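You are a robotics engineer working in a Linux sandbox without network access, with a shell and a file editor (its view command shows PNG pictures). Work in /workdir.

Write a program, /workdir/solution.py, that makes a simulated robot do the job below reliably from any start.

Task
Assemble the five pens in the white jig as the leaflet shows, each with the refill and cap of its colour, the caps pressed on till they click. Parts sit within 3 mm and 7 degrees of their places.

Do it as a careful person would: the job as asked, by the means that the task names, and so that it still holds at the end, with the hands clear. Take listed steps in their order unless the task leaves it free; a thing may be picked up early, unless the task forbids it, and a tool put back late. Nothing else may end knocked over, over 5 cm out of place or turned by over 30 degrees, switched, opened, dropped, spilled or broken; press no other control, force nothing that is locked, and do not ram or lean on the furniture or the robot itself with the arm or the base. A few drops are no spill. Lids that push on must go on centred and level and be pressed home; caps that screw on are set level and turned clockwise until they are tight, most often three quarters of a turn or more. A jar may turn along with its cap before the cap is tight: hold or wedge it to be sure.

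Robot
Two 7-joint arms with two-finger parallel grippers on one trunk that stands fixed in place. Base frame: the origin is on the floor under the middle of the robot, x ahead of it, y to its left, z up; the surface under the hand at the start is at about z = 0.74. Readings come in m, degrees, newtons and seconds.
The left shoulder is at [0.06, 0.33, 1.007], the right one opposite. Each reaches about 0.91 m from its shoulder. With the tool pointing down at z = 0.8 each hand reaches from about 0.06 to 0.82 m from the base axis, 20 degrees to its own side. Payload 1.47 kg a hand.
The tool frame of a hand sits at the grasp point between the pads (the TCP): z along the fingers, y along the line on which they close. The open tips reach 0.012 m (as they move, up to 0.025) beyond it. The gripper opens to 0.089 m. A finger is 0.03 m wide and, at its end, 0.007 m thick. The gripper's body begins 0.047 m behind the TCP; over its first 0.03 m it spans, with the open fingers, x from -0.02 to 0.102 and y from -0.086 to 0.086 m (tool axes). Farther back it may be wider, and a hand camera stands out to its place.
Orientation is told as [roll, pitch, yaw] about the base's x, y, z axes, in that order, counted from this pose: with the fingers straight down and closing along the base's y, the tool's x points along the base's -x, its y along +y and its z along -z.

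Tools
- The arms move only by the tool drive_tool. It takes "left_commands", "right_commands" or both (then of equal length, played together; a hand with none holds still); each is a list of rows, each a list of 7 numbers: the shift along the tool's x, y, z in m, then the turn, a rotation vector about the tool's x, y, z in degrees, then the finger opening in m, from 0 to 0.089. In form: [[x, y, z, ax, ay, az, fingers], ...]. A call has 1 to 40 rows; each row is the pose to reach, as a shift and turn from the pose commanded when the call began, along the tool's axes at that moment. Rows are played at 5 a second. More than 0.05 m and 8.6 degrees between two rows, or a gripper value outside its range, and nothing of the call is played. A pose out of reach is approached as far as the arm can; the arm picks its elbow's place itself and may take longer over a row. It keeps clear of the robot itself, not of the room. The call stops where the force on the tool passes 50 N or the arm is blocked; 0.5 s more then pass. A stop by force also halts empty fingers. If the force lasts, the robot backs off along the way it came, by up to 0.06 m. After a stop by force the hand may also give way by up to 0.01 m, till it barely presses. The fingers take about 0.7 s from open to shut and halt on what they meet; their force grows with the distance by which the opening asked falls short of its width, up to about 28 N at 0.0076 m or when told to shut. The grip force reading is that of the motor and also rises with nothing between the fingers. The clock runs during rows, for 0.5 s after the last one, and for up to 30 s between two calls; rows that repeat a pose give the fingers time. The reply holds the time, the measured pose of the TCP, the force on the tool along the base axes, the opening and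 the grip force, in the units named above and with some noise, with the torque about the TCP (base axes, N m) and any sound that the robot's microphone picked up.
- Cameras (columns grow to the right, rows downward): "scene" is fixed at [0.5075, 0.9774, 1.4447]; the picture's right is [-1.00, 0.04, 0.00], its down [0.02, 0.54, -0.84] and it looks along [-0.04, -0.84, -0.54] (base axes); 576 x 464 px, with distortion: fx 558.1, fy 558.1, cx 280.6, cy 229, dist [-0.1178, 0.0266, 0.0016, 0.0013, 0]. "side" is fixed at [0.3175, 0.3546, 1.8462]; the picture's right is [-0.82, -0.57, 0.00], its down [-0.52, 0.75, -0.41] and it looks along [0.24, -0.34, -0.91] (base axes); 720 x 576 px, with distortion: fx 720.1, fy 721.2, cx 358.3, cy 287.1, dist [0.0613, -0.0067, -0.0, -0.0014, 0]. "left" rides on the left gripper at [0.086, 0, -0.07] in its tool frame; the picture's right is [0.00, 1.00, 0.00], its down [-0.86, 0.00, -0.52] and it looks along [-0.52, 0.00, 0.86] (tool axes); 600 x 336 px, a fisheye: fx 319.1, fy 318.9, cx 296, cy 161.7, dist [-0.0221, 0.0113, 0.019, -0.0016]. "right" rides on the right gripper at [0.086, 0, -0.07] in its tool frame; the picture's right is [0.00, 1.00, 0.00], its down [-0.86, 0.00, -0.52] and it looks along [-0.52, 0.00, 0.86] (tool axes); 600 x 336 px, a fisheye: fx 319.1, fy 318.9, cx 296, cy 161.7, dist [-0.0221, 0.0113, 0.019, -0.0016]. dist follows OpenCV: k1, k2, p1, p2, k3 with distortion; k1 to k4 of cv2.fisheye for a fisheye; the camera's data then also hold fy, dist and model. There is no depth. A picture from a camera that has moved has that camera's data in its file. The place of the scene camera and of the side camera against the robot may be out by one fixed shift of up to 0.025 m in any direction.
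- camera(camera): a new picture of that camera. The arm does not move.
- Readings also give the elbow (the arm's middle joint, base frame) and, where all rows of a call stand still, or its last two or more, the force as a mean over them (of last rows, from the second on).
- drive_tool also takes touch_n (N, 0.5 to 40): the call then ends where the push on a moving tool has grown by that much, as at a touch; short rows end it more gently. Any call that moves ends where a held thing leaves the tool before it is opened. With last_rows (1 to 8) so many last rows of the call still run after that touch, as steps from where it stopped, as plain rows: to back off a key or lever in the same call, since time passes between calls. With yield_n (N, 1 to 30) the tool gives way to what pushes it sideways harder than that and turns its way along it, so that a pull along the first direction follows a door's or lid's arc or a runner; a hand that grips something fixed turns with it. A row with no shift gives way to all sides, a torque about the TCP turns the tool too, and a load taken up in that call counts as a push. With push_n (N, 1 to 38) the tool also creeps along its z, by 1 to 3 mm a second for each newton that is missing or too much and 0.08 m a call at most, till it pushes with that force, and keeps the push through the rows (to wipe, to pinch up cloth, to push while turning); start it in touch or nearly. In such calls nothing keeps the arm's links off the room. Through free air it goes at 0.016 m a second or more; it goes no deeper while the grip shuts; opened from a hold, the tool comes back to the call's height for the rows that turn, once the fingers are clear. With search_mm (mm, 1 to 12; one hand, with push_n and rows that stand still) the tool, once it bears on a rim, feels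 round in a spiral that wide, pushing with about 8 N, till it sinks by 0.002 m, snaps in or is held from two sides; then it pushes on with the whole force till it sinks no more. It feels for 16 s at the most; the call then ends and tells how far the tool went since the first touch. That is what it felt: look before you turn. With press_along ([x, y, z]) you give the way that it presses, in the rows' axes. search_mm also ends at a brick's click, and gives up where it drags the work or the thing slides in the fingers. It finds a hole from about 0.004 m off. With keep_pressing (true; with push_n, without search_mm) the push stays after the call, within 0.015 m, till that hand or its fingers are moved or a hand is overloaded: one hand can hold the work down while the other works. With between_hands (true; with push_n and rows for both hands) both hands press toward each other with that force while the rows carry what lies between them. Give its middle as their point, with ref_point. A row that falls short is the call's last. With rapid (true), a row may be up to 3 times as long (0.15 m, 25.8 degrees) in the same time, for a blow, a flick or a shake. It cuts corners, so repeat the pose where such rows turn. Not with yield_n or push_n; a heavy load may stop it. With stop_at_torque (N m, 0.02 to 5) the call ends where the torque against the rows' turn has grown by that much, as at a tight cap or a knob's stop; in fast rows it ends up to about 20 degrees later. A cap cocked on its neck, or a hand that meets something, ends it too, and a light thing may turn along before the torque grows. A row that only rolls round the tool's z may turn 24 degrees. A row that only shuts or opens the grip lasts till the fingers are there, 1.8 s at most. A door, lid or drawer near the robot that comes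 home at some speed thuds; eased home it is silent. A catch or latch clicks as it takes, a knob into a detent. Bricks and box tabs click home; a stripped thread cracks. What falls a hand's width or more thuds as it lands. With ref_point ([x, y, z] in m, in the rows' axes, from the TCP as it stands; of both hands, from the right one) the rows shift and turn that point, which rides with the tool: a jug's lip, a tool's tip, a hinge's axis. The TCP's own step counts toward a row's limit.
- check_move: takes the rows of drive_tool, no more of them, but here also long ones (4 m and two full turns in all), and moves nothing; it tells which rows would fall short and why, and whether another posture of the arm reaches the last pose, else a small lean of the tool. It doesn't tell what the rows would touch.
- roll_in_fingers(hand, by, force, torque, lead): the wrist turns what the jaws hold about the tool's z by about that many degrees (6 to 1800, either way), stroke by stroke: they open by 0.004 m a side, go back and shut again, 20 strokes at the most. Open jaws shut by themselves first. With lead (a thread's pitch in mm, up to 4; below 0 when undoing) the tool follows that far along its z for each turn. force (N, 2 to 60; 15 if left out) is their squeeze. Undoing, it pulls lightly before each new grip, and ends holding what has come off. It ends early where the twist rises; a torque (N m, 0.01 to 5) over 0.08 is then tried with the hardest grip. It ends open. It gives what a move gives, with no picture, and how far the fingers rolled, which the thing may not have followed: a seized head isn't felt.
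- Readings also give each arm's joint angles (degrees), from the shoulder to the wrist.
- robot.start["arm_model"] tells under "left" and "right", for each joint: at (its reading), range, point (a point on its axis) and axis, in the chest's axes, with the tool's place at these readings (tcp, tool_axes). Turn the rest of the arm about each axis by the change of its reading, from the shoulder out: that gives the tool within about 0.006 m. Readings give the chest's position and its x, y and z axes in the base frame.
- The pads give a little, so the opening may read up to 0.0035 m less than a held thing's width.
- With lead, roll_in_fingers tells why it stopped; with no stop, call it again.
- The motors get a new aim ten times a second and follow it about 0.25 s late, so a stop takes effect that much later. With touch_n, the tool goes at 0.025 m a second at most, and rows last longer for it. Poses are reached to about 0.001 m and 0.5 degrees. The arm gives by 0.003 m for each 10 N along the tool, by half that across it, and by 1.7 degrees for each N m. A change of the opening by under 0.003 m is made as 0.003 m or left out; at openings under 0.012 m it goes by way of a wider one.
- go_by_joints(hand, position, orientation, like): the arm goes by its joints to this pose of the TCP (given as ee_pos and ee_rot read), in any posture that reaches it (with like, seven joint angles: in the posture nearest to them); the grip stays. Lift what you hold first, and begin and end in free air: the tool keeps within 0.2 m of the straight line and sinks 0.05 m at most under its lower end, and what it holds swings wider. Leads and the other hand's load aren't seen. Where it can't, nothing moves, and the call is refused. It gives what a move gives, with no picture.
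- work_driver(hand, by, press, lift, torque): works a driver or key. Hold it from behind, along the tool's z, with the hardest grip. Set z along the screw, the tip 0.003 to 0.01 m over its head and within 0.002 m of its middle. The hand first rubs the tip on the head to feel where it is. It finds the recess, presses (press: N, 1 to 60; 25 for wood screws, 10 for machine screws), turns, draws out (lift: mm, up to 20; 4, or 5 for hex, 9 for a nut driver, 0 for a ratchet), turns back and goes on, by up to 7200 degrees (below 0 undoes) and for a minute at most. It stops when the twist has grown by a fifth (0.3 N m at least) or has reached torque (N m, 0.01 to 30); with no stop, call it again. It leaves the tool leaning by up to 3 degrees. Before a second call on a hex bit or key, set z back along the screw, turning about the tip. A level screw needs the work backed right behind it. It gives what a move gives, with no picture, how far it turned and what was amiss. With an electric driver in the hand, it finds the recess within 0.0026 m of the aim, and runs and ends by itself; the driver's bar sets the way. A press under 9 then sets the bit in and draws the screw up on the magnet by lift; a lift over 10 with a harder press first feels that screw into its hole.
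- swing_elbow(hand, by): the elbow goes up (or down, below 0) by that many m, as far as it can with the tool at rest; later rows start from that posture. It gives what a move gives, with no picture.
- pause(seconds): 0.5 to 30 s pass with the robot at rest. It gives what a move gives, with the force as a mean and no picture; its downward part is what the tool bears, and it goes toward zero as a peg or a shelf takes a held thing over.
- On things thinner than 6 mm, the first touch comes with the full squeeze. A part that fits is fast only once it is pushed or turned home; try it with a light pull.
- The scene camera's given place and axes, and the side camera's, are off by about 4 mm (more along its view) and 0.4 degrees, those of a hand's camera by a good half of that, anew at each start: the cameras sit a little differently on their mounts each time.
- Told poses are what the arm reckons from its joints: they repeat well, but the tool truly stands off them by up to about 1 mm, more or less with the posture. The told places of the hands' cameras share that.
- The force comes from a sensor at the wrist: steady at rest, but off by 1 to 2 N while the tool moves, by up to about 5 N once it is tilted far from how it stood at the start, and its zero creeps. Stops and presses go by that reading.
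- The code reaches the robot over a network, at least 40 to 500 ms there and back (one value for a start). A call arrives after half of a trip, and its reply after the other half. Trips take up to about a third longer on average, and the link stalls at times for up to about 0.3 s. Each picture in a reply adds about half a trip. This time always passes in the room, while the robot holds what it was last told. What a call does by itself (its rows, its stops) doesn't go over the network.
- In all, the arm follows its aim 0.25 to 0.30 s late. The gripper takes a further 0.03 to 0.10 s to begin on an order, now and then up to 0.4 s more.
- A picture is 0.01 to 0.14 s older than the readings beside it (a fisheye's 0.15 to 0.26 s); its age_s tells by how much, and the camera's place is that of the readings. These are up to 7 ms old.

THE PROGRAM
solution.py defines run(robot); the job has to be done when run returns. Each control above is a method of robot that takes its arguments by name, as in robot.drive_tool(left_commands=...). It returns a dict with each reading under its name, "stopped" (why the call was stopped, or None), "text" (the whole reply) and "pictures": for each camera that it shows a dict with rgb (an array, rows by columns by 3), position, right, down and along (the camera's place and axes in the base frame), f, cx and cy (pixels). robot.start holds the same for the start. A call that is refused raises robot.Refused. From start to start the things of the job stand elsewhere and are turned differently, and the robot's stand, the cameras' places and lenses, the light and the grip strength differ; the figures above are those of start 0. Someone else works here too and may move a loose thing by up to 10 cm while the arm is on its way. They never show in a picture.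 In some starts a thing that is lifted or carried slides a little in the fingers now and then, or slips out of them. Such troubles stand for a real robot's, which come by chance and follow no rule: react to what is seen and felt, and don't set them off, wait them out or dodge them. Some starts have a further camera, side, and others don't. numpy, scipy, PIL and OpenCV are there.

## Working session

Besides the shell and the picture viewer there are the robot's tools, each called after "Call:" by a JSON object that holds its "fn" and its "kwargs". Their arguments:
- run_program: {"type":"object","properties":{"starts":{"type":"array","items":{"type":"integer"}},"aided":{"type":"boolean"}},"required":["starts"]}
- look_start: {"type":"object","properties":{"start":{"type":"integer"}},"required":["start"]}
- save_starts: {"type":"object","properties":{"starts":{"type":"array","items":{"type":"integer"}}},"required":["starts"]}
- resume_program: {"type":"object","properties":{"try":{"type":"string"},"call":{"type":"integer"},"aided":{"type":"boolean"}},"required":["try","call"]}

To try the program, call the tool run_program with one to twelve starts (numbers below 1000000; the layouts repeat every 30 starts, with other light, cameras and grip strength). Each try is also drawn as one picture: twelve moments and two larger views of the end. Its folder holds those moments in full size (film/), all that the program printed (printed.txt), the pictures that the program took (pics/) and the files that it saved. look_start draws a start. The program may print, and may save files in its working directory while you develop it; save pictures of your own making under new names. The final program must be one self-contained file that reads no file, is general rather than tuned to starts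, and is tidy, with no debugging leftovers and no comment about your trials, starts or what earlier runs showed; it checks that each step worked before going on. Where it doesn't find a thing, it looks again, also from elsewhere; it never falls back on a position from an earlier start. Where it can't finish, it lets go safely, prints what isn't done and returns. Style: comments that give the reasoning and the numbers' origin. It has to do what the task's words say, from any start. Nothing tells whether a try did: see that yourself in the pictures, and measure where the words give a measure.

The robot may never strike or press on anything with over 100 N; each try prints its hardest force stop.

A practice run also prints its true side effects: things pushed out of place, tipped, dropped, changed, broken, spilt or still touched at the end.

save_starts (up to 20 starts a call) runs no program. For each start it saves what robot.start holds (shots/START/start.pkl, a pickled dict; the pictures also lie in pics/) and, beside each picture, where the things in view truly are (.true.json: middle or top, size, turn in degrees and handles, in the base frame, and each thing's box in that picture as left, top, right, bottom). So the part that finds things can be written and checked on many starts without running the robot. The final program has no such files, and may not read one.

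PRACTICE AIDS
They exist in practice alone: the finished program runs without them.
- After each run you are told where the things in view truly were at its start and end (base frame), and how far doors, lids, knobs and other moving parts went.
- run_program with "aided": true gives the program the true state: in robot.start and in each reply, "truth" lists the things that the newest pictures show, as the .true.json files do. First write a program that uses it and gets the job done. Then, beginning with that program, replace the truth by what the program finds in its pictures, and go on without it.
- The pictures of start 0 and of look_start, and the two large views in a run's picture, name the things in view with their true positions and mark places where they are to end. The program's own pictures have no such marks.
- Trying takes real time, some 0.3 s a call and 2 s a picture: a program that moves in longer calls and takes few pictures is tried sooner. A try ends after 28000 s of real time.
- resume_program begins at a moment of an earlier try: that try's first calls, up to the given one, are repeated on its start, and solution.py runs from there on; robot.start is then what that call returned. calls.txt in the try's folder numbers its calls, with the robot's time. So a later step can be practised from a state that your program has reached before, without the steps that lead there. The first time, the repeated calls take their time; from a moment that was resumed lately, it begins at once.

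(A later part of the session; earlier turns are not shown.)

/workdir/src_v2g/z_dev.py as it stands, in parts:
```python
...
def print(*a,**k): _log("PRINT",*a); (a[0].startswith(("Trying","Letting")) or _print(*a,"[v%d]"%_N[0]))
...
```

Call:
{"fn": "run_program", "kwargs": {"starts": [1020,1021,1022,1023,1024,1025,1026,1027,1028,1029]}}

```text
start 1020: the program ran to its end; ended at 899 s after 491 calls; force stops 0; side effects: none; picture: runs/037_start1020/film.png
truly, at the start (base frame, m): pen barrel middle [0.666, 0.277, 0.789], turned -78.0 degrees; pen refill middle [0.599, 0.208, 0.795], turned -78.0 degrees; centre ring middle [0.508, -0.201, 0.768], turned -92.0 degrees; pen barrel middle [0.548, 0.251, 0.789], turned -78.0 degrees; pen refill middle [0.717, 0.234, 0.795], turned -78.0 degrees; centre ring middle [0.548, -0.202, 0.768], turned -92.0 degrees; pen barrel middle [0.705, 0.286, 0.789], turned -78.0 degrees; pen refill middle [0.638, 0.217, 0.795], turned -78.0 degrees; centre ring middle [0.588, -0.203, 0.768], turned -92.0 degrees; pen barrel middle [0.587, 0.26, 0.789], turned -78.0 degrees; pen refill middle [0.56, 0.2, 0.795], turned -78.0 degrees; centre ring middle [0.628, -0.205, 0.768], turned -92.0 degrees; pen barrel middle [0.627, 0.269, 0.789], turned -78.0 degrees; pen refill middle [0.678, 0.226, 0.795], turned -78.0 degrees; centre ring middle [0.668, -0.206, 0.768], turned -92.0 degrees; pen cap middle [0.588, -0.255, 0.784], turned -92.0 degrees
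truly, at the end (base frame, m): pen barrel middle [0.638, 0.06, 0.789], turned -91.0 degrees; pen refill middle [0.639, 0.06, 0.813], turned -88.0 degrees; centre ring middle [0.639, 0.06, 0.82], turned -97.0 degrees; pen barrel middle [0.638, 0.02, 0.789], turned -90.0 degrees; pen refill middle [0.638, 0.02, 0.813], turned -89.0 degrees; centre ring middle [0.638, 0.02, 0.82], turned -106.0 degrees; pen barrel middle [0.638, -0.02, 0.789], turned -104.0 degrees; pen refill middle [0.638, -0.019, 0.813], turned -92.0 degrees; centre ring middle [0.638, -0.019, 0.82], turned -106.0 degrees; pen barrel middle [0.638, -0.06, 0.789], turned -96.0 degrees; pen refill middle [0.638, -0.059, 0.813], turned -96.0 degrees; centre ring middle [0.638, -0.059, 0.82], turned -106.0 degrees; pen barrel middle [0.639, -0.1, 0.789], turned -105.0 degrees; pen refill middle [0.639, -0.1, 0.813], turned -105.0 degrees; centre ring middle [0.638, -0.1, 0.82], turned -54.0 degrees; pen cap middle [0.64, 0.06, 0.855], turned -89.0 degrees
All five pens are assembled.

start 1021: the program ran to its end; ended at 924 s after 491 calls; force stops 0; side effects: none; picture: runs/037_start1021/film.png
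truly, at the start (base frame, m): pen barrel middle [0.633, 0.294, 0.789], turned -88.0 degrees; pen refill middle [0.555, 0.238, 0.795], turned -88.0 degrees; centre ring middle [0.567, -0.097, 0.768], turned -90.0 degrees; pen barrel middle [0.513, 0.29, 0.789], turned -88.0 degrees; pen refill middle [0.675, 0.242, 0.795], turned -88.0 degrees; centre ring middle [0.607, -0.097, 0.768], turned -90.0 degrees; pen barrel middle [0.673, 0.295, 0.789], turned -88.0 degrees; pen refill middle [0.595, 0.239, 0.795], turned -88.0 degrees; centre ring middle [0.647, -0.097, 0.768], turned -90.0 degrees; pen barrel middle [0.553, 0.291, 0.789], turned -88.0 degrees; pen refill middle [0.515, 0.237, 0.795], turned -88.0 degrees; centre ring middle [0.687, -0.097, 0.768], turned -90.0 degrees; pen barrel middle [0.593, 0.292, 0.789], turned -88.0 degrees; pen refill middle [0.636, 0.241, 0.795], turned -88.0 degrees; centre ring middle [0.727, -0.096, 0.768], turned -90.0 degrees; pen cap middle [0.649, -0.149, 0.784], turned -90.0 degrees
truly, at the end (base frame, m): pen barrel middle [0.638, 0.16, 0.789], turned -92.0 degrees; pen refill middle [0.639, 0.159, 0.813], turned -91.0 degrees; centre ring middle [0.638, 0.16, 0.82], turned -94.0 degrees; pen barrel middle [0.638, 0.12, 0.789], turned -92.0 degrees; pen refill middle [0.639, 0.12, 0.813], turned -110.0 degrees; centre ring middle [0.638, 0.12, 0.82], turned 32.0 degrees; pen barrel middle [0.638, 0.08, 0.789], turned -95.0 degrees; pen refill middle [0.638, 0.08, 0.813], turned -96.0 degrees; centre ring middle [0.638, 0.081, 0.82], turned 6.0 degrees; pen barrel middle [0.638, 0.04, 0.789], turned -102.0 degrees; pen refill middle [0.638, 0.041, 0.813], turned -102.0 degrees; centre ring middle [0.638, 0.041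, 0.82], turned -99.0 degrees; pen barrel middle [0.638, 0.0, 0.789], turned -107.0 degrees; pen refill middle [0.639, 0.0, 0.813], turned -120.0 degrees; centre ring middle [0.638, 0.0, 0.82], turned -109.0 degrees; pen cap middle [0.64, 0.16, 0.855], turned -90.0 degrees
All five pens are assembled.

start 1022: the program ran to its end; ended at 802 s after 451 calls; force stops 0; side effects: none; picture: runs/037_start1022/film.png
truly, at the start (base frame, m): pen barrel middle [0.674, 0.245, 0.789], turned -106.0 degrees; pen refill middle [0.583, 0.216, 0.795], turned -106.0 degrees; centre ring middle [0.45, -0.045, 0.768], turned -126.0 degrees; pen barrel middle [0.559, 0.278, 0.789], turned -106.0 degrees; pen refill middle [0.699, 0.183, 0.795], turned -106.0 degrees; centre ring middle [0.483, -0.068, 0.768], turned -126.0 degrees; pen barrel middle [0.713, 0.234, 0.789], turned -106.0 degrees; pen refill middle [0.622, 0.205, 0.795], turned -106.0 degrees; centre ring middle [0.515, -0.092, 0.768], turned -126.0 degrees; pen barrel middle [0.597, 0.267, 0.789], turned -106.0 degrees; pen refill middle [0.544, 0.227, 0.795], turned -106.0 degrees; centre ring middle [0.547, -0.115, 0.768], turned -126.0 degrees; pen barrel middle [0.636, 0.256, 0.789], turned -106.0 degrees; pen refill middle [0.661, 0.194, 0.795], turned -106.0 degrees; centre ring middle [0.58, -0.139, 0.768], turned -126.0 degrees; pen cap middle [0.486, -0.135, 0.784], turned -126.0 degrees
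truly, at the end (base frame, m): pen barrel middle [0.588, 0.111, 0.789], turned -93.0 degrees; pen refill middle [0.589, 0.111, 0.813], turned -113.0 degrees; centre ring middle [0.588, 0.111, 0.82], turned -173.0 degrees; pen barrel middle [0.588, 0.07, 0.789], turned -107.0 degrees; pen refill middle [0.589, 0.07, 0.813], turned -121.0 degrees; centre ring middle [0.588, 0.07, 0.82], turned 178.0 degrees; pen barrel middle [0.588, 0.03, 0.789], turned -112.0 degrees; pen refill middle [0.589, 0.03, 0.813], turned -125.0 degrees; centre ring middle [0.588, 0.03, 0.82], turned 177.0 degrees; pen barrel middle [0.588, -0.01, 0.789], turned -112.0 degrees; pen refill middle [0.588, -0.009, 0.813], turned -122.0 degrees; centre ring middle [0.588, -0.009, 0.82], turned -177.0 degrees; pen barrel middle [0.588, -0.05, 0.789], turned -114.0 degrees; pen refill middle [0.587, -0.05, 0.813], turned -127.0 degrees; centre ring middle [0.587, -0.05, 0.82], turned -176.0 degrees; pen cap middle [0.59, 0.111, 0.855], turned -91.0 degrees
All five pens are assembled.

start 1023: the program ran to its end; ended at 893 s after 496 calls; force stops 0; side effects: none; picture: runs/037_start1023/film.png
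truly, at the start (base frame, m): pen barrel middle [0.563, 0.204, 0.789], turned -77.0 degrees; pen refill middle [0.498, 0.135, 0.795], turned -77.0 degrees; centre ring middle [0.412, -0.237, 0.768], turned -86.0 degrees; pen barrel middle [0.446, 0.177, 0.789], turned -77.0 degrees; pen refill middle [0.615, 0.162, 0.795], turned -77.0 degrees; centre ring middle [0.452, -0.234, 0.768], turned -86.0 degrees; pen barrel middle [0.602, 0.214, 0.789], turned -77.0 degrees; pen refill middle [0.537, 0.144, 0.795], turned -77.0 degrees; centre ring middle [0.492, -0.23, 0.768], turned -86.0 degrees; pen barrel middle [0.485, 0.186, 0.789], turned -77.0 degrees; pen refill middle [0.459, 0.125, 0.795], turned -77.0 degrees; centre ring middle [0.532, -0.227, 0.768], turned -86.0 degrees; pen barrel middle [0.524, 0.195, 0.789], turned -77.0 degrees; pen refill middle [0.576, 0.153, 0.795], turned -77.0 degrees; centre ring middle [0.572, -0.224, 0.768], turned -86.0 degrees; pen cap middle [0.497, -0.282, 0.784], turned -86.0 degrees
truly, at the end (base frame, m): pen barrel middle [0.588, 0.06, 0.789], turned -90.0 degrees; pen refill middle [0.588, 0.06, 0.813], turned -95.0 degrees; centre ring middle [0.588, 0.059, 0.82], turned -88.0 degrees; pen barrel middle [0.588, 0.02, 0.789], turned -92.0 degrees; pen refill middle [0.589, 0.02, 0.813], turned -90.0 degrees; centre ring middle [0.588, 0.02, 0.82], turned -105.0 degrees; pen barrel middle [0.588, -0.02, 0.789], turned -94.0 degrees; pen refill middle [0.588, -0.02, 0.813], turned -94.0 degrees; centre ring middle [0.588, -0.02, 0.82], turned -103.0 degrees; pen barrel middle [0.588, -0.06, 0.789], turned -97.0 degrees; pen refill middle [0.587, -0.06, 0.813], turned -91.0 degrees; centre ring middle [0.587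, -0.06, 0.82], turned -105.0 degrees; pen barrel middle [0.588, -0.1, 0.789], turned -102.0 degrees; pen refill middle [0.589, -0.1, 0.813], turned 108.0 degrees; centre ring middle [0.588, -0.1, 0.82], turned -75.0 degrees; pen cap middle [0.589, 0.06, 0.855], turned -90.0 degrees
Trying again: the refill of pen 5 has slipped out of the fingers.
All five pens are assembled.

start 1024: the program ran to its end; ended at 1005 s after 525 calls; force stops 0; side effects: none; picture: runs/037_start1024/film.png
truly, at the start (base frame, m): pen barrel middle [0.655, 0.18, 0.789], turned -91.0 degrees; pen refill middle [0.574, 0.128, 0.795], turned -91.0 degrees; centre ring middle [0.526, -0.301, 0.768], turned -77.0 degrees; pen barrel middle [0.535, 0.181, 0.789], turned -91.0 degrees; pen refill middle [0.694, 0.126, 0.795], turned -91.0 degrees; centre ring middle [0.565, -0.292, 0.768], turned -77.0 degrees; pen barrel middle [0.695, 0.179, 0.789], turned -91.0 degrees; pen refill middle [0.614, 0.127, 0.795], turned -91.0 degrees; centre ring middle [0.604, -0.283, 0.768], turned -77.0 degrees; pen barrel middle [0.575, 0.181, 0.789], turned -91.0 degrees; pen refill middle [0.534, 0.128, 0.795], turned -91.0 degrees; centre ring middle [0.643, -0.274, 0.768], turned -77.0 degrees; pen barrel middle [0.615, 0.18, 0.789], turned -91.0 degrees; pen refill middle [0.655, 0.127, 0.795], turned -91.0 degrees; centre ring middle [0.682, -0.265, 0.768], turned -77.0 degrees; pen cap middle [0.617, -0.333, 0.784], turned -77.0 degrees
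truly, at the end (base frame, m): pen barrel middle [0.638, 0.01, 0.789], turned -105.0 degrees; pen refill middle [0.639, 0.01, 0.813], turned -81.0 degrees; centre ring middle [0.638, 0.011, 0.82], turned -92.0 degrees; pen barrel middle [0.638, -0.029, 0.789], turned -92.0 degrees; pen refill middle [0.638, -0.03, 0.813], turned -92.0 degrees; centre ring middle [0.638, -0.03, 0.82], turned -88.0 degrees; pen barrel middle [0.638, -0.07, 0.789], turned -113.0 degrees; pen refill middle [0.638, -0.07, 0.813], turned -89.0 degrees; centre ring middle [0.638, -0.069, 0.82], turned -103.0 degrees; pen barrel middle [0.638, -0.11, 0.789], turned -98.0 degrees; pen refill middle [0.638, -0.11, 0.813], turned -90.0 degrees; centre ring middle [0.638, -0.11, 0.82], turned -98.0 degrees; pen barrel middle [0.638, -0.15, 0.789], turned -109.0 degrees; pen refill middle [0.638, -0.15, 0.813], turned -111.0 degrees; centre ring middle [0.638, -0.15, 0.82], turned -73.0 degrees; pen cap middle [0.64, 0.01, 0.855], turned -90.0 degrees
All five pens are assembled.

start 1025: the program ran to its end; ended at 834 s after 487 calls; force stops 0; side effects: none; picture: runs/037_start1025/film.png
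truly, at the start (base frame, m): pen barrel middle [0.641, 0.195, 0.789], turned -102.0 degrees; pen refill middle [0.552, 0.159, 0.795], turned -102.0 degrees; centre ring middle [0.507, -0.191, 0.768], turned -91.0 degrees; pen barrel middle [0.523, 0.219, 0.789], turned -102.0 degrees; pen refill middle [0.67, 0.135, 0.795], turned -102.0 degrees; centre ring middle [0.547, -0.192, 0.768], turned -91.0 degrees; pen barrel middle [0.68, 0.187, 0.789], turned -102.0 degrees; pen refill middle [0.591, 0.151, 0.795], turned -102.0 degrees; centre ring middle [0.587, -0.193, 0.768], turned -91.0 degrees; pen barrel middle [0.562, 0.211, 0.789], turned -102.0 degrees; pen refill middle [0.512, 0.167, 0.795], turned -102.0 degrees; centre ring middle [0.627, -0.194, 0.768], turned -91.0 degrees; pen barrel middle [0.601, 0.203, 0.789], turned -102.0 degrees; pen refill middle [0.631, 0.143, 0.795], turned -102.0 degrees; centre ring middle [0.667, -0.194, 0.768], turned -91.0 degrees; pen cap middle [0.588, -0.245, 0.784], turned -91.0 degrees
truly, at the end (base frame, m): pen barrel middle [0.538, 0.06, 0.789], turned -106.0 degrees; pen refill middle [0.538, 0.061, 0.813], turned -107.0 degrees; centre ring middle [0.538, 0.06, 0.82], turned -91.0 degrees; pen barrel middle [0.538, 0.02, 0.789], turned -131.0 degrees; pen refill middle [0.537, 0.02, 0.813], turned -136.0 degrees; centre ring middle [0.538, 0.02, 0.82], turned -114.0 degrees; pen barrel middle [0.538, -0.02, 0.789], turned -130.0 degrees; pen refill middle [0.539, -0.02, 0.813], turned -130.0 degrees; centre ring middle [0.538, -0.02, 0.82], turned -106.0 degrees; pen barrel middle [0.538, -0.06, 0.789], turned -116.0 degrees; pen refill middle [0.538, -0.06, 0.813], turned -116.0 degrees; centre ring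 middle [0.538, -0.06, 0.82], turned -104.0 degrees; pen barrel middle [0.538, -0.1, 0.789], turned -123.0 degrees; pen refill middle [0.538, -0.1, 0.813], turned -139.0 degrees; centre ring middle [0.538, -0.1, 0.82], turned -75.0 degrees; pen cap middle [0.539, 0.061, 0.855], turned -89.0 degrees
All five pens are assembled.

start 1026: the program ran to its end; ended at 801 s after 467 calls; force stops 0; side effects: none; picture: runs/037_start1026/film.png
truly, at the start (base frame, m): pen barrel middle [0.604, 0.205, 0.789], turned -96.0 degrees; pen refill middle [0.519, 0.161, 0.795], turned -96.0 degrees; centre ring middle [0.464, -0.257, 0.768], turned -70.0 degrees; pen barrel middle [0.485, 0.218, 0.789], turned -96.0 degrees; pen refill middle [0.639, 0.148, 0.795], turned -96.0 degrees; centre ring middle [0.502, -0.243, 0.768], turned -70.0 degrees; pen barrel middle [0.644, 0.2, 0.789], turned -96.0 degrees; pen refill middle [0.559, 0.157, 0.795], turned -96.0 degrees; centre ring middle [0.54, -0.23, 0.768], turned -70.0 degrees; pen barrel middle [0.525, 0.214, 0.789], turned -96.0 degrees; pen refill middle [0.479, 0.166, 0.795], turned -96.0 degrees; centre ring middle [0.577, -0.216, 0.768], turned -70.0 degrees; pen barrel middle [0.565, 0.209, 0.789], turned -96.0 degrees; pen refill middle [0.599, 0.152, 0.795], turned -96.0 degrees; centre ring middle [0.615, -0.203, 0.768], turned -70.0 degrees; pen cap middle [0.559, -0.278, 0.784], turned -70.0 degrees
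truly, at the end (base frame, m): pen barrel middle [0.538, 0.06, 0.789], turned -100.0 degrees; pen refill middle [0.538, 0.061, 0.813], turned -100.0 degrees; centre ring middle [0.538, 0.06, 0.82], turned -105.0 degrees; pen barrel middle [0.538, 0.02, 0.789], turned -109.0 degrees; pen refill middle [0.539, 0.02, 0.813], turned -117.0 degrees; centre ring middle [0.538, 0.02, 0.82], turned -107.0 degrees; pen barrel middle [0.538, -0.02, 0.789], turned -118.0 degrees; pen refill middle [0.539, -0.02, 0.813], turned -118.0 degrees; centre ring middle [0.538, -0.02, 0.82], turned -105.0 degrees; pen barrel middle [0.538, -0.06, 0.789], turned -117.0 degrees; pen refill middle [0.538, -0.06, 0.813], turned -104.0 degrees; centre ring middle [0.538, -0.06, 0.82], turned -105.0 degrees; pen barrel middle [0.538, -0.1, 0.789], turned -112.0 degrees; pen refill middle [0.538, -0.1, 0.813], turned -112.0 degrees; centre ring middle [0.538, -0.1, 0.82], turned -61.0 degrees; pen cap middle [0.54, 0.06, 0.855], turned -90.0 degrees
All five pens are assembled.

start 1027: the program ran to its end; ended at 868 s after 494 calls; force stops 0; side effects: none; picture: runs/037_start1027/film.png
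truly, at the start (base frame, m): pen barrel middle [0.602, 0.085, 0.789], turned -81.0 degrees; pen refill middle [0.531, 0.02, 0.795], turned -81.0 degrees; centre ring middle [0.548, -0.273, 0.768], turned -103.0 degrees; pen barrel middle [0.483, 0.066, 0.789], turned -81.0 degrees; pen refill middle [0.65, 0.039, 0.795], turned -81.0 degrees; centre ring middle [0.587, -0.282, 0.768], turned -103.0 degrees; pen barrel middle [0.641, 0.092, 0.789], turned -81.0 degrees; pen refill middle [0.571, 0.027, 0.795], turned -81.0 degrees; centre ring middle [0.626, -0.291, 0.768], turned -103.0 degrees; pen barrel middle [0.523, 0.073, 0.789], turned -81.0 degrees; pen refill middle [0.492, 0.014, 0.795], turned -81.0 degrees; centre ring middle [0.665, -0.3, 0.768], turned -103.0 degrees; pen barrel middle [0.562, 0.079, 0.789], turned -81.0 degrees; pen refill middle [0.611, 0.033, 0.795], turned -81.0 degrees; centre ring middle [0.704, -0.309, 0.768], turned -103.0 degrees; pen cap middle [0.616, -0.342, 0.784], turned -103.0 degrees
truly, at the end (base frame, m): pen barrel middle [0.638, -0.04, 0.789], turned -96.0 degrees; pen refill middle [0.637, -0.04, 0.813], turned -113.0 degrees; centre ring middle [0.637, -0.041, 0.82], turned -102.0 degrees; pen barrel middle [0.638, -0.08, 0.789], turned -84.0 degrees; pen refill middle [0.638, -0.079, 0.813], turned -100.0 degrees; centre ring middle [0.638, -0.08, 0.82], turned -102.0 degrees; pen barrel middle [0.638, -0.12, 0.789], turned -100.0 degrees; pen refill middle [0.638, -0.12, 0.813], turned -101.0 degrees; centre ring middle [0.638, -0.12, 0.82], turned -101.0 degrees; pen barrel middle [0.638, -0.16, 0.789], turned -104.0 degrees; pen refill middle [0.639, -0.16, 0.813], turned -70.0 degrees; centre ring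 middle [0.638, -0.16, 0.82], turned -103.0 degrees; pen barrel middle [0.638, -0.2, 0.789], turned -98.0 degrees; pen refill middle [0.638, -0.2, 0.813], turned -104.0 degrees; centre ring middle [0.638, -0.199, 0.82], turned -78.0 degrees; pen cap middle [0.638, -0.041, 0.855], turned -89.0 degrees
All five pens are assembled.

start 1028: the program ran to its end; ended at 1076 s after 504 calls; force stops 0; side effects: none; picture: runs/037_start1028/film.png
truly, at the start (base frame, m): pen barrel middle [0.564, 0.152, 0.789], turned -103.0 degrees; pen refill middle [0.474, 0.118, 0.795], turned -103.0 degrees; centre ring middle [0.474, -0.245, 0.768], turned -121.0 degrees; pen barrel middle [0.447, 0.179, 0.789], turned -103.0 degrees; pen refill middle [0.591, 0.091, 0.795], turned -103.0 degrees; centre ring middle [0.509, -0.266, 0.768], turned -121.0 degrees; pen barrel middle [0.603, 0.143, 0.789], turned -103.0 degrees; pen refill middle [0.513, 0.109, 0.795], turned -103.0 degrees; centre ring middle [0.543, -0.286, 0.768], turned -121.0 degrees; pen barrel middle [0.486, 0.17, 0.789], turned -103.0 degrees; pen refill middle [0.435, 0.127, 0.795], turned -103.0 degrees; centre ring middle [0.577, -0.307, 0.768], turned -121.0 degrees; pen barrel middle [0.525, 0.161, 0.789], turned -103.0 degrees; pen refill middle [0.553, 0.1, 0.795], turned -103.0 degrees; centre ring middle [0.611, -0.328, 0.768], turned -121.0 degrees; pen cap middle [0.517, -0.331, 0.784], turned -121.0 degrees
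truly, at the end (base frame, m): pen barrel middle [0.538, 0.01, 0.789], turned -107.0 degrees; pen refill middle [0.538, 0.01, 0.813], turned -103.0 degrees; centre ring middle [0.538, 0.01, 0.82], turned -96.0 degrees; pen barrel middle [0.538, -0.03, 0.789], turned -112.0 degrees; pen refill middle [0.537, -0.03, 0.813], turned -119.0 degrees; centre ring middle [0.538, -0.03, 0.82], turned -106.0 degrees; pen barrel middle [0.538, -0.07, 0.789], turned -117.0 degrees; pen refill middle [0.537, -0.069, 0.813], turned -118.0 degrees; centre ring middle [0.537, -0.069, 0.82], turned -106.0 degrees; pen barrel middle [0.538, -0.11, 0.789], turned -90.0 degrees; pen refill middle [0.537, -0.109, 0.813], turned -94.0 degrees; centre ring middle [0.537, -0.11, 0.82], turned -89.0 degrees; pen barrel middle [0.538, -0.15, 0.789], turned -120.0 degrees; pen refill middle [0.539, -0.15, 0.813], turned -117.0 degrees; centre ring middle [0.538, -0.15, 0.82], turned -71.0 degrees; pen cap middle [0.539, 0.01, 0.855], turned -90.0 degrees
All five pens are assembled.

start 1029: the program ran to its end; ended at 965 s after 501 calls; force stops 0; side effects: none; picture: runs/037_start1029/film.png
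truly, at the start (base frame, m): pen barrel middle [0.574, 0.276, 0.789], turned -90.0 degrees; pen refill middle [0.495, 0.223, 0.795], turned -90.0 degrees; centre ring middle [0.506, -0.209, 0.768], turned -93.0 degrees; pen barrel middle [0.454, 0.276, 0.789], turned -90.0 degrees; pen refill middle [0.615, 0.223, 0.795], turned -90.0 degrees; centre ring middle [0.546, -0.211, 0.768], turned -93.0 degrees; pen barrel middle [0.614, 0.276, 0.789], turned -90.0 degrees; pen refill middle [0.535, 0.223, 0.795], turned -90.0 degrees; centre ring middle [0.586, -0.213, 0.768], turned -93.0 degrees; pen barrel middle [0.494, 0.276, 0.789], turned -90.0 degrees; pen refill middle [0.455, 0.222, 0.795], turned -90.0 degrees; centre ring middle [0.626, -0.215, 0.768], turned -93.0 degrees; pen barrel middle [0.534, 0.276, 0.789], turned -90.0 degrees; pen refill middle [0.576, 0.223, 0.795], turned -90.0 degrees; centre ring middle [0.666, -0.217, 0.768], turned -93.0 degrees; pen cap middle [0.584, -0.265, 0.784], turned -93.0 degrees
truly, at the end (base frame, m): pen barrel middle [0.538, 0.11, 0.789], turned -106.0 degrees; pen refill middle [0.538, 0.11, 0.813], turned -105.0 degrees; centre ring middle [0.538, 0.111, 0.82], turned -105.0 degrees; pen barrel middle [0.538, 0.07, 0.789], turned -97.0 degrees; pen refill middle [0.537, 0.07, 0.813], turned -96.0 degrees; centre ring middle [0.537, 0.07, 0.82], turned -101.0 degrees; pen barrel middle [0.538, 0.03, 0.789], turned -106.0 degrees; pen refill middle [0.539, 0.03, 0.813], turned -106.0 degrees; centre ring middle [0.538, 0.03, 0.82], turned -101.0 degrees; pen barrel middle [0.538, -0.01, 0.789], turned -120.0 degrees; pen refill middle [0.538, -0.01, 0.813], turned -100.0 degrees; centre ring middle [0.538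, -0.01, 0.82], turned -105.0 degrees; pen barrel middle [0.538, -0.05, 0.789], turned -118.0 degrees; pen refill middle [0.538, -0.05, 0.813], turned -116.0 degrees; centre ring middle [0.538, -0.05, 0.82], turned -81.0 degrees; pen cap middle [0.539, 0.111, 0.855], turned -89.0 degrees
All five pens are assembled.
```

```bash
cd /workdir && md5sum solution.py && ls runs | tail -15 && ls runs/037_start1020 runs/037_start1020/film && ls runs/037_start1020/pics | tail -5 && cat tmp/t55.py
```

```text
42d3de9ab612e2f18b743079e074ffd0  solution.py
036_start137
036_start138
036_start139
036_start140
036_start141
037_start1020
037_start1021
037_start1022
037_start1023
037_start1024
037_start1025
037_start1026
037_start1027
037_start1028
037_start1029
runs/037_start1020:
calls.txt
film
film.png
pics
printed.txt
solution.py

runs/037_start1020/film:
00_0s.png
01_36s.png
02_72s.png
03_99s.png
04_148s.png
05_216s.png
06_304s.png
07_425s.png
08_588s.png
09_689s.png
10_805s.png
11_899s.png
533_right.png
540_right.json
540_right.png
542_right.json
542_right.png
import glob,cv2,numpy as np
# first against last moment of each try: what else has moved?
ims=[]
for d in sorted(glob.glob('/workdir/runs/03[45]_start*')):
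    f=sorted(glob.glob(d+'/film/*.png')); a,b=cv2.imread(f[0]),cv2.imread(f[-1])
    im=np.dstack([a.mean(2),a.mean(2),b.mean(2)]).astype(np.uint8); im=cv2.resize(im,(316,int(316*im.shape[0]/im.shape[1])),interpolation=cv2.INTER_AREA)
    cv2.putText(im,d.split('/')[-1],(3,12),0,0.4,(0,255,255),1); ims.append(im)
print(a.shape); h=max(i.shape[0] for i in ims)
S=np.zeros((4*h,6*316,3),np.uint8)
for k,i in enumerate(ims): S[k//6*h:k//6*h+i.shape[0],k%6*316:k%6*316+316]=i
cv2.imwrite('/workdir/tmp/a.png',S)
```

View /workdir/runs/037_start1020/film.png

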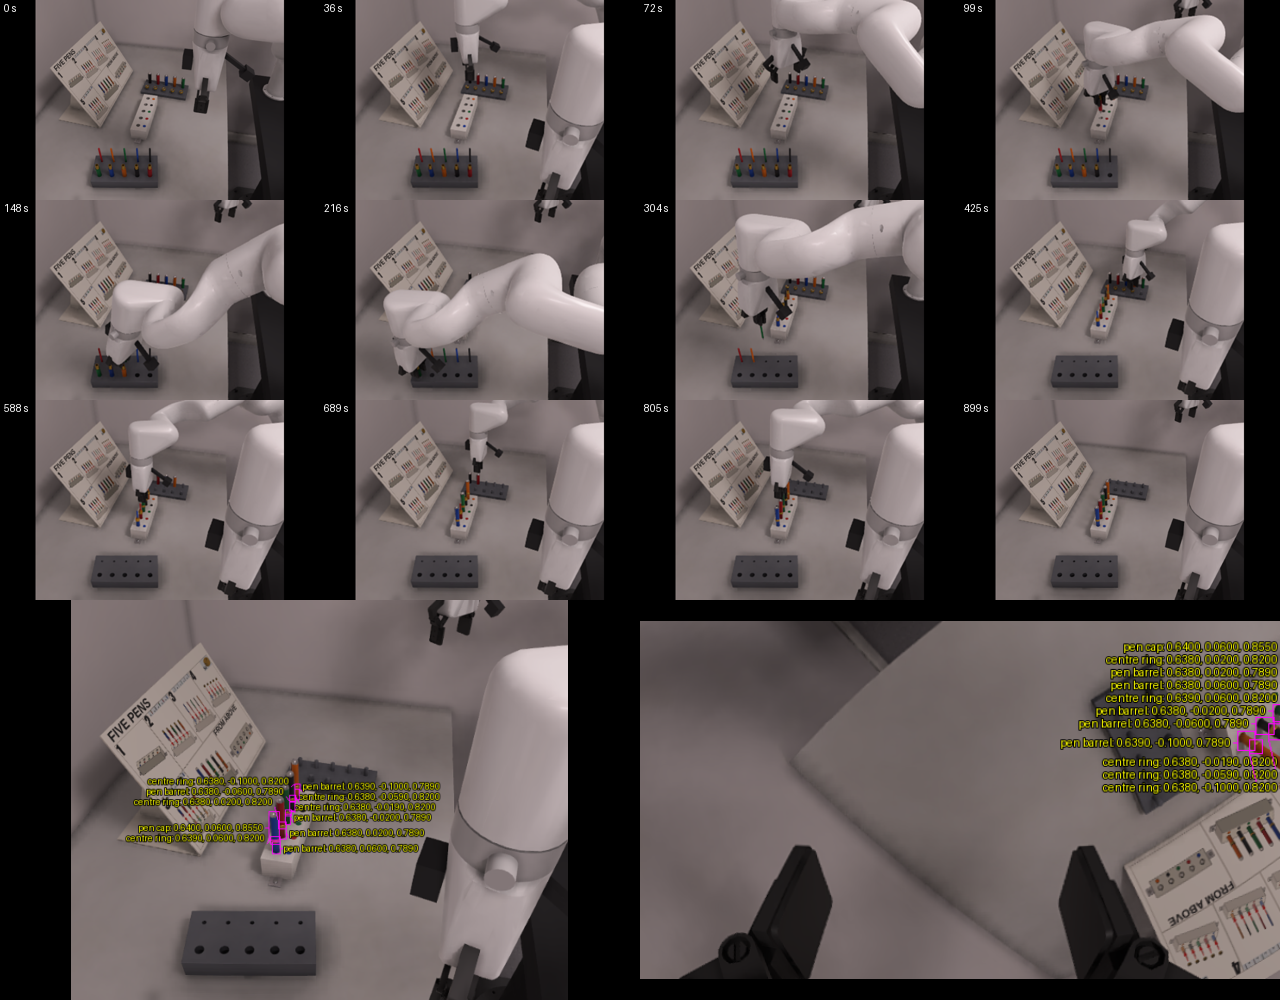

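```bash
cd /workdir && python3 -c "
import cv2,glob
for d in sorted(glob.glob('runs/037_*')):
    print(d, cv2.imread(d+'/film.png').shape, cv2.imread(sorted(glob.glob(d+'/film/*.png'))[-1]).shape, sorted(glob.glob(d+'/pics/*.png'))[-3:])
"; cat runs/037_start1020/printed.txt; tail -12 runs/037_start1020/calls.txt | cut -c1-200
```

```text
runs/037_start1020 (1000, 1280, 3) (400, 640, 3) ['runs/037_start1020/pics/533_right.png', 'runs/037_start1020/pics/540_right.png', 'runs/037_start1020/pics/542_right.png']
runs/037_start1021 (1000, 1280, 3) (400, 640, 3) ['runs/037_start1021/pics/538_left.png', 'runs/037_start1021/pics/540_left.png', 'runs/037_start1021/pics/542_left.png']
runs/037_start1022 (1000, 1280, 3) (400, 640, 3) ['runs/037_start1022/pics/492_left.png', 'runs/037_start1022/pics/498_right.png', 'runs/037_start1022/pics/500_right.png']
runs/037_start1023 (1000, 1280, 3) (400, 640, 3) ['runs/037_start1023/pics/545_right.png', 'runs/037_start1023/pics/547_right.png', 'runs/037_start1023/pics/549_right.png']
runs/037_start1024 (1000, 1280, 3) (400, 640, 3) ['runs/037_start1024/pics/568_right.png', 'runs/037_start1024/pics/576_right.png', 'runs/037_start1024/pics/578_right.png']
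runs/037_start1025 (1000, 1280, 3) (400, 640, 3) ['runs/037_start1025/pics/533_right.png', 'runs/037_start1025/pics/535_right.png', 'runs/037_start1025/pics/537_right.png']
runs/037_start1026 (1000, 1280, 3) (400, 640, 3) ['runs/037_start1026/pics/506_right.png', 'runs/037_start1026/pics/514_right.png', 'runs/037_start1026/pics/516_right.png']
runs/037_start1027 (1000, 1280, 3) (400, 640, 3) ['runs/037_start1027/pics/537_right.png', 'runs/037_start1027/pics/544_right.png', 'runs/037_start1027/pics/546_right.png']
runs/037_start1028 (1000, 1280, 3) (400, 640, 3) ['runs/037_start1028/pics/549_right.png', 'runs/037_start1028/pics/556_right.png', 'runs/037_start1028/pics/558_right.png']
runs/037_start1029 (1000, 1280, 3) (400, 640, 3) ['runs/037_start1029/pics/544_right.png', 'runs/037_start1029/pics/552_right.png', 'runs/037_start1029/pics/554_right.png']
All five pens are assembled.
480 876.8 s camera
481 878.1 s drive_tool
482 880.2 s drive_tool
483 881.3 s drive_tool
484 883.2 s drive_tool
485 888.7 s drive_tool
486 890.6 s drive_tool
487 890.7 s camera
488 893.8 s drive_tool
489 894.1 s camera
490 896.3 s drive_tool
491 899.3 s go_by_joints
```

```bash
cd /workdir && cat > tmp/t60.py <<'E'
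import glob,cv2,numpy as np,sys
run=sys.argv[1]
ims=[]
for d in sorted(glob.glob(f'/workdir/runs/{run}_start*')):
    f=sorted(glob.glob(d+'/pics/*.png'))[-2:]
    row=np.hstack([cv2.imread(x) for x in f])
    cv2.putText(row,d.split('/')[-1],(3,18),0,0.6,(0,255,255),2); ims.append(row)
for k in range(0,len(ims),5):
    cv2.imwrite(f'/workdir/tmp/end_{k//5}.png',np.vstack(ims[k:k+5]))
E
python3 tmp/t60.py 037
```

```text
(no output)
```

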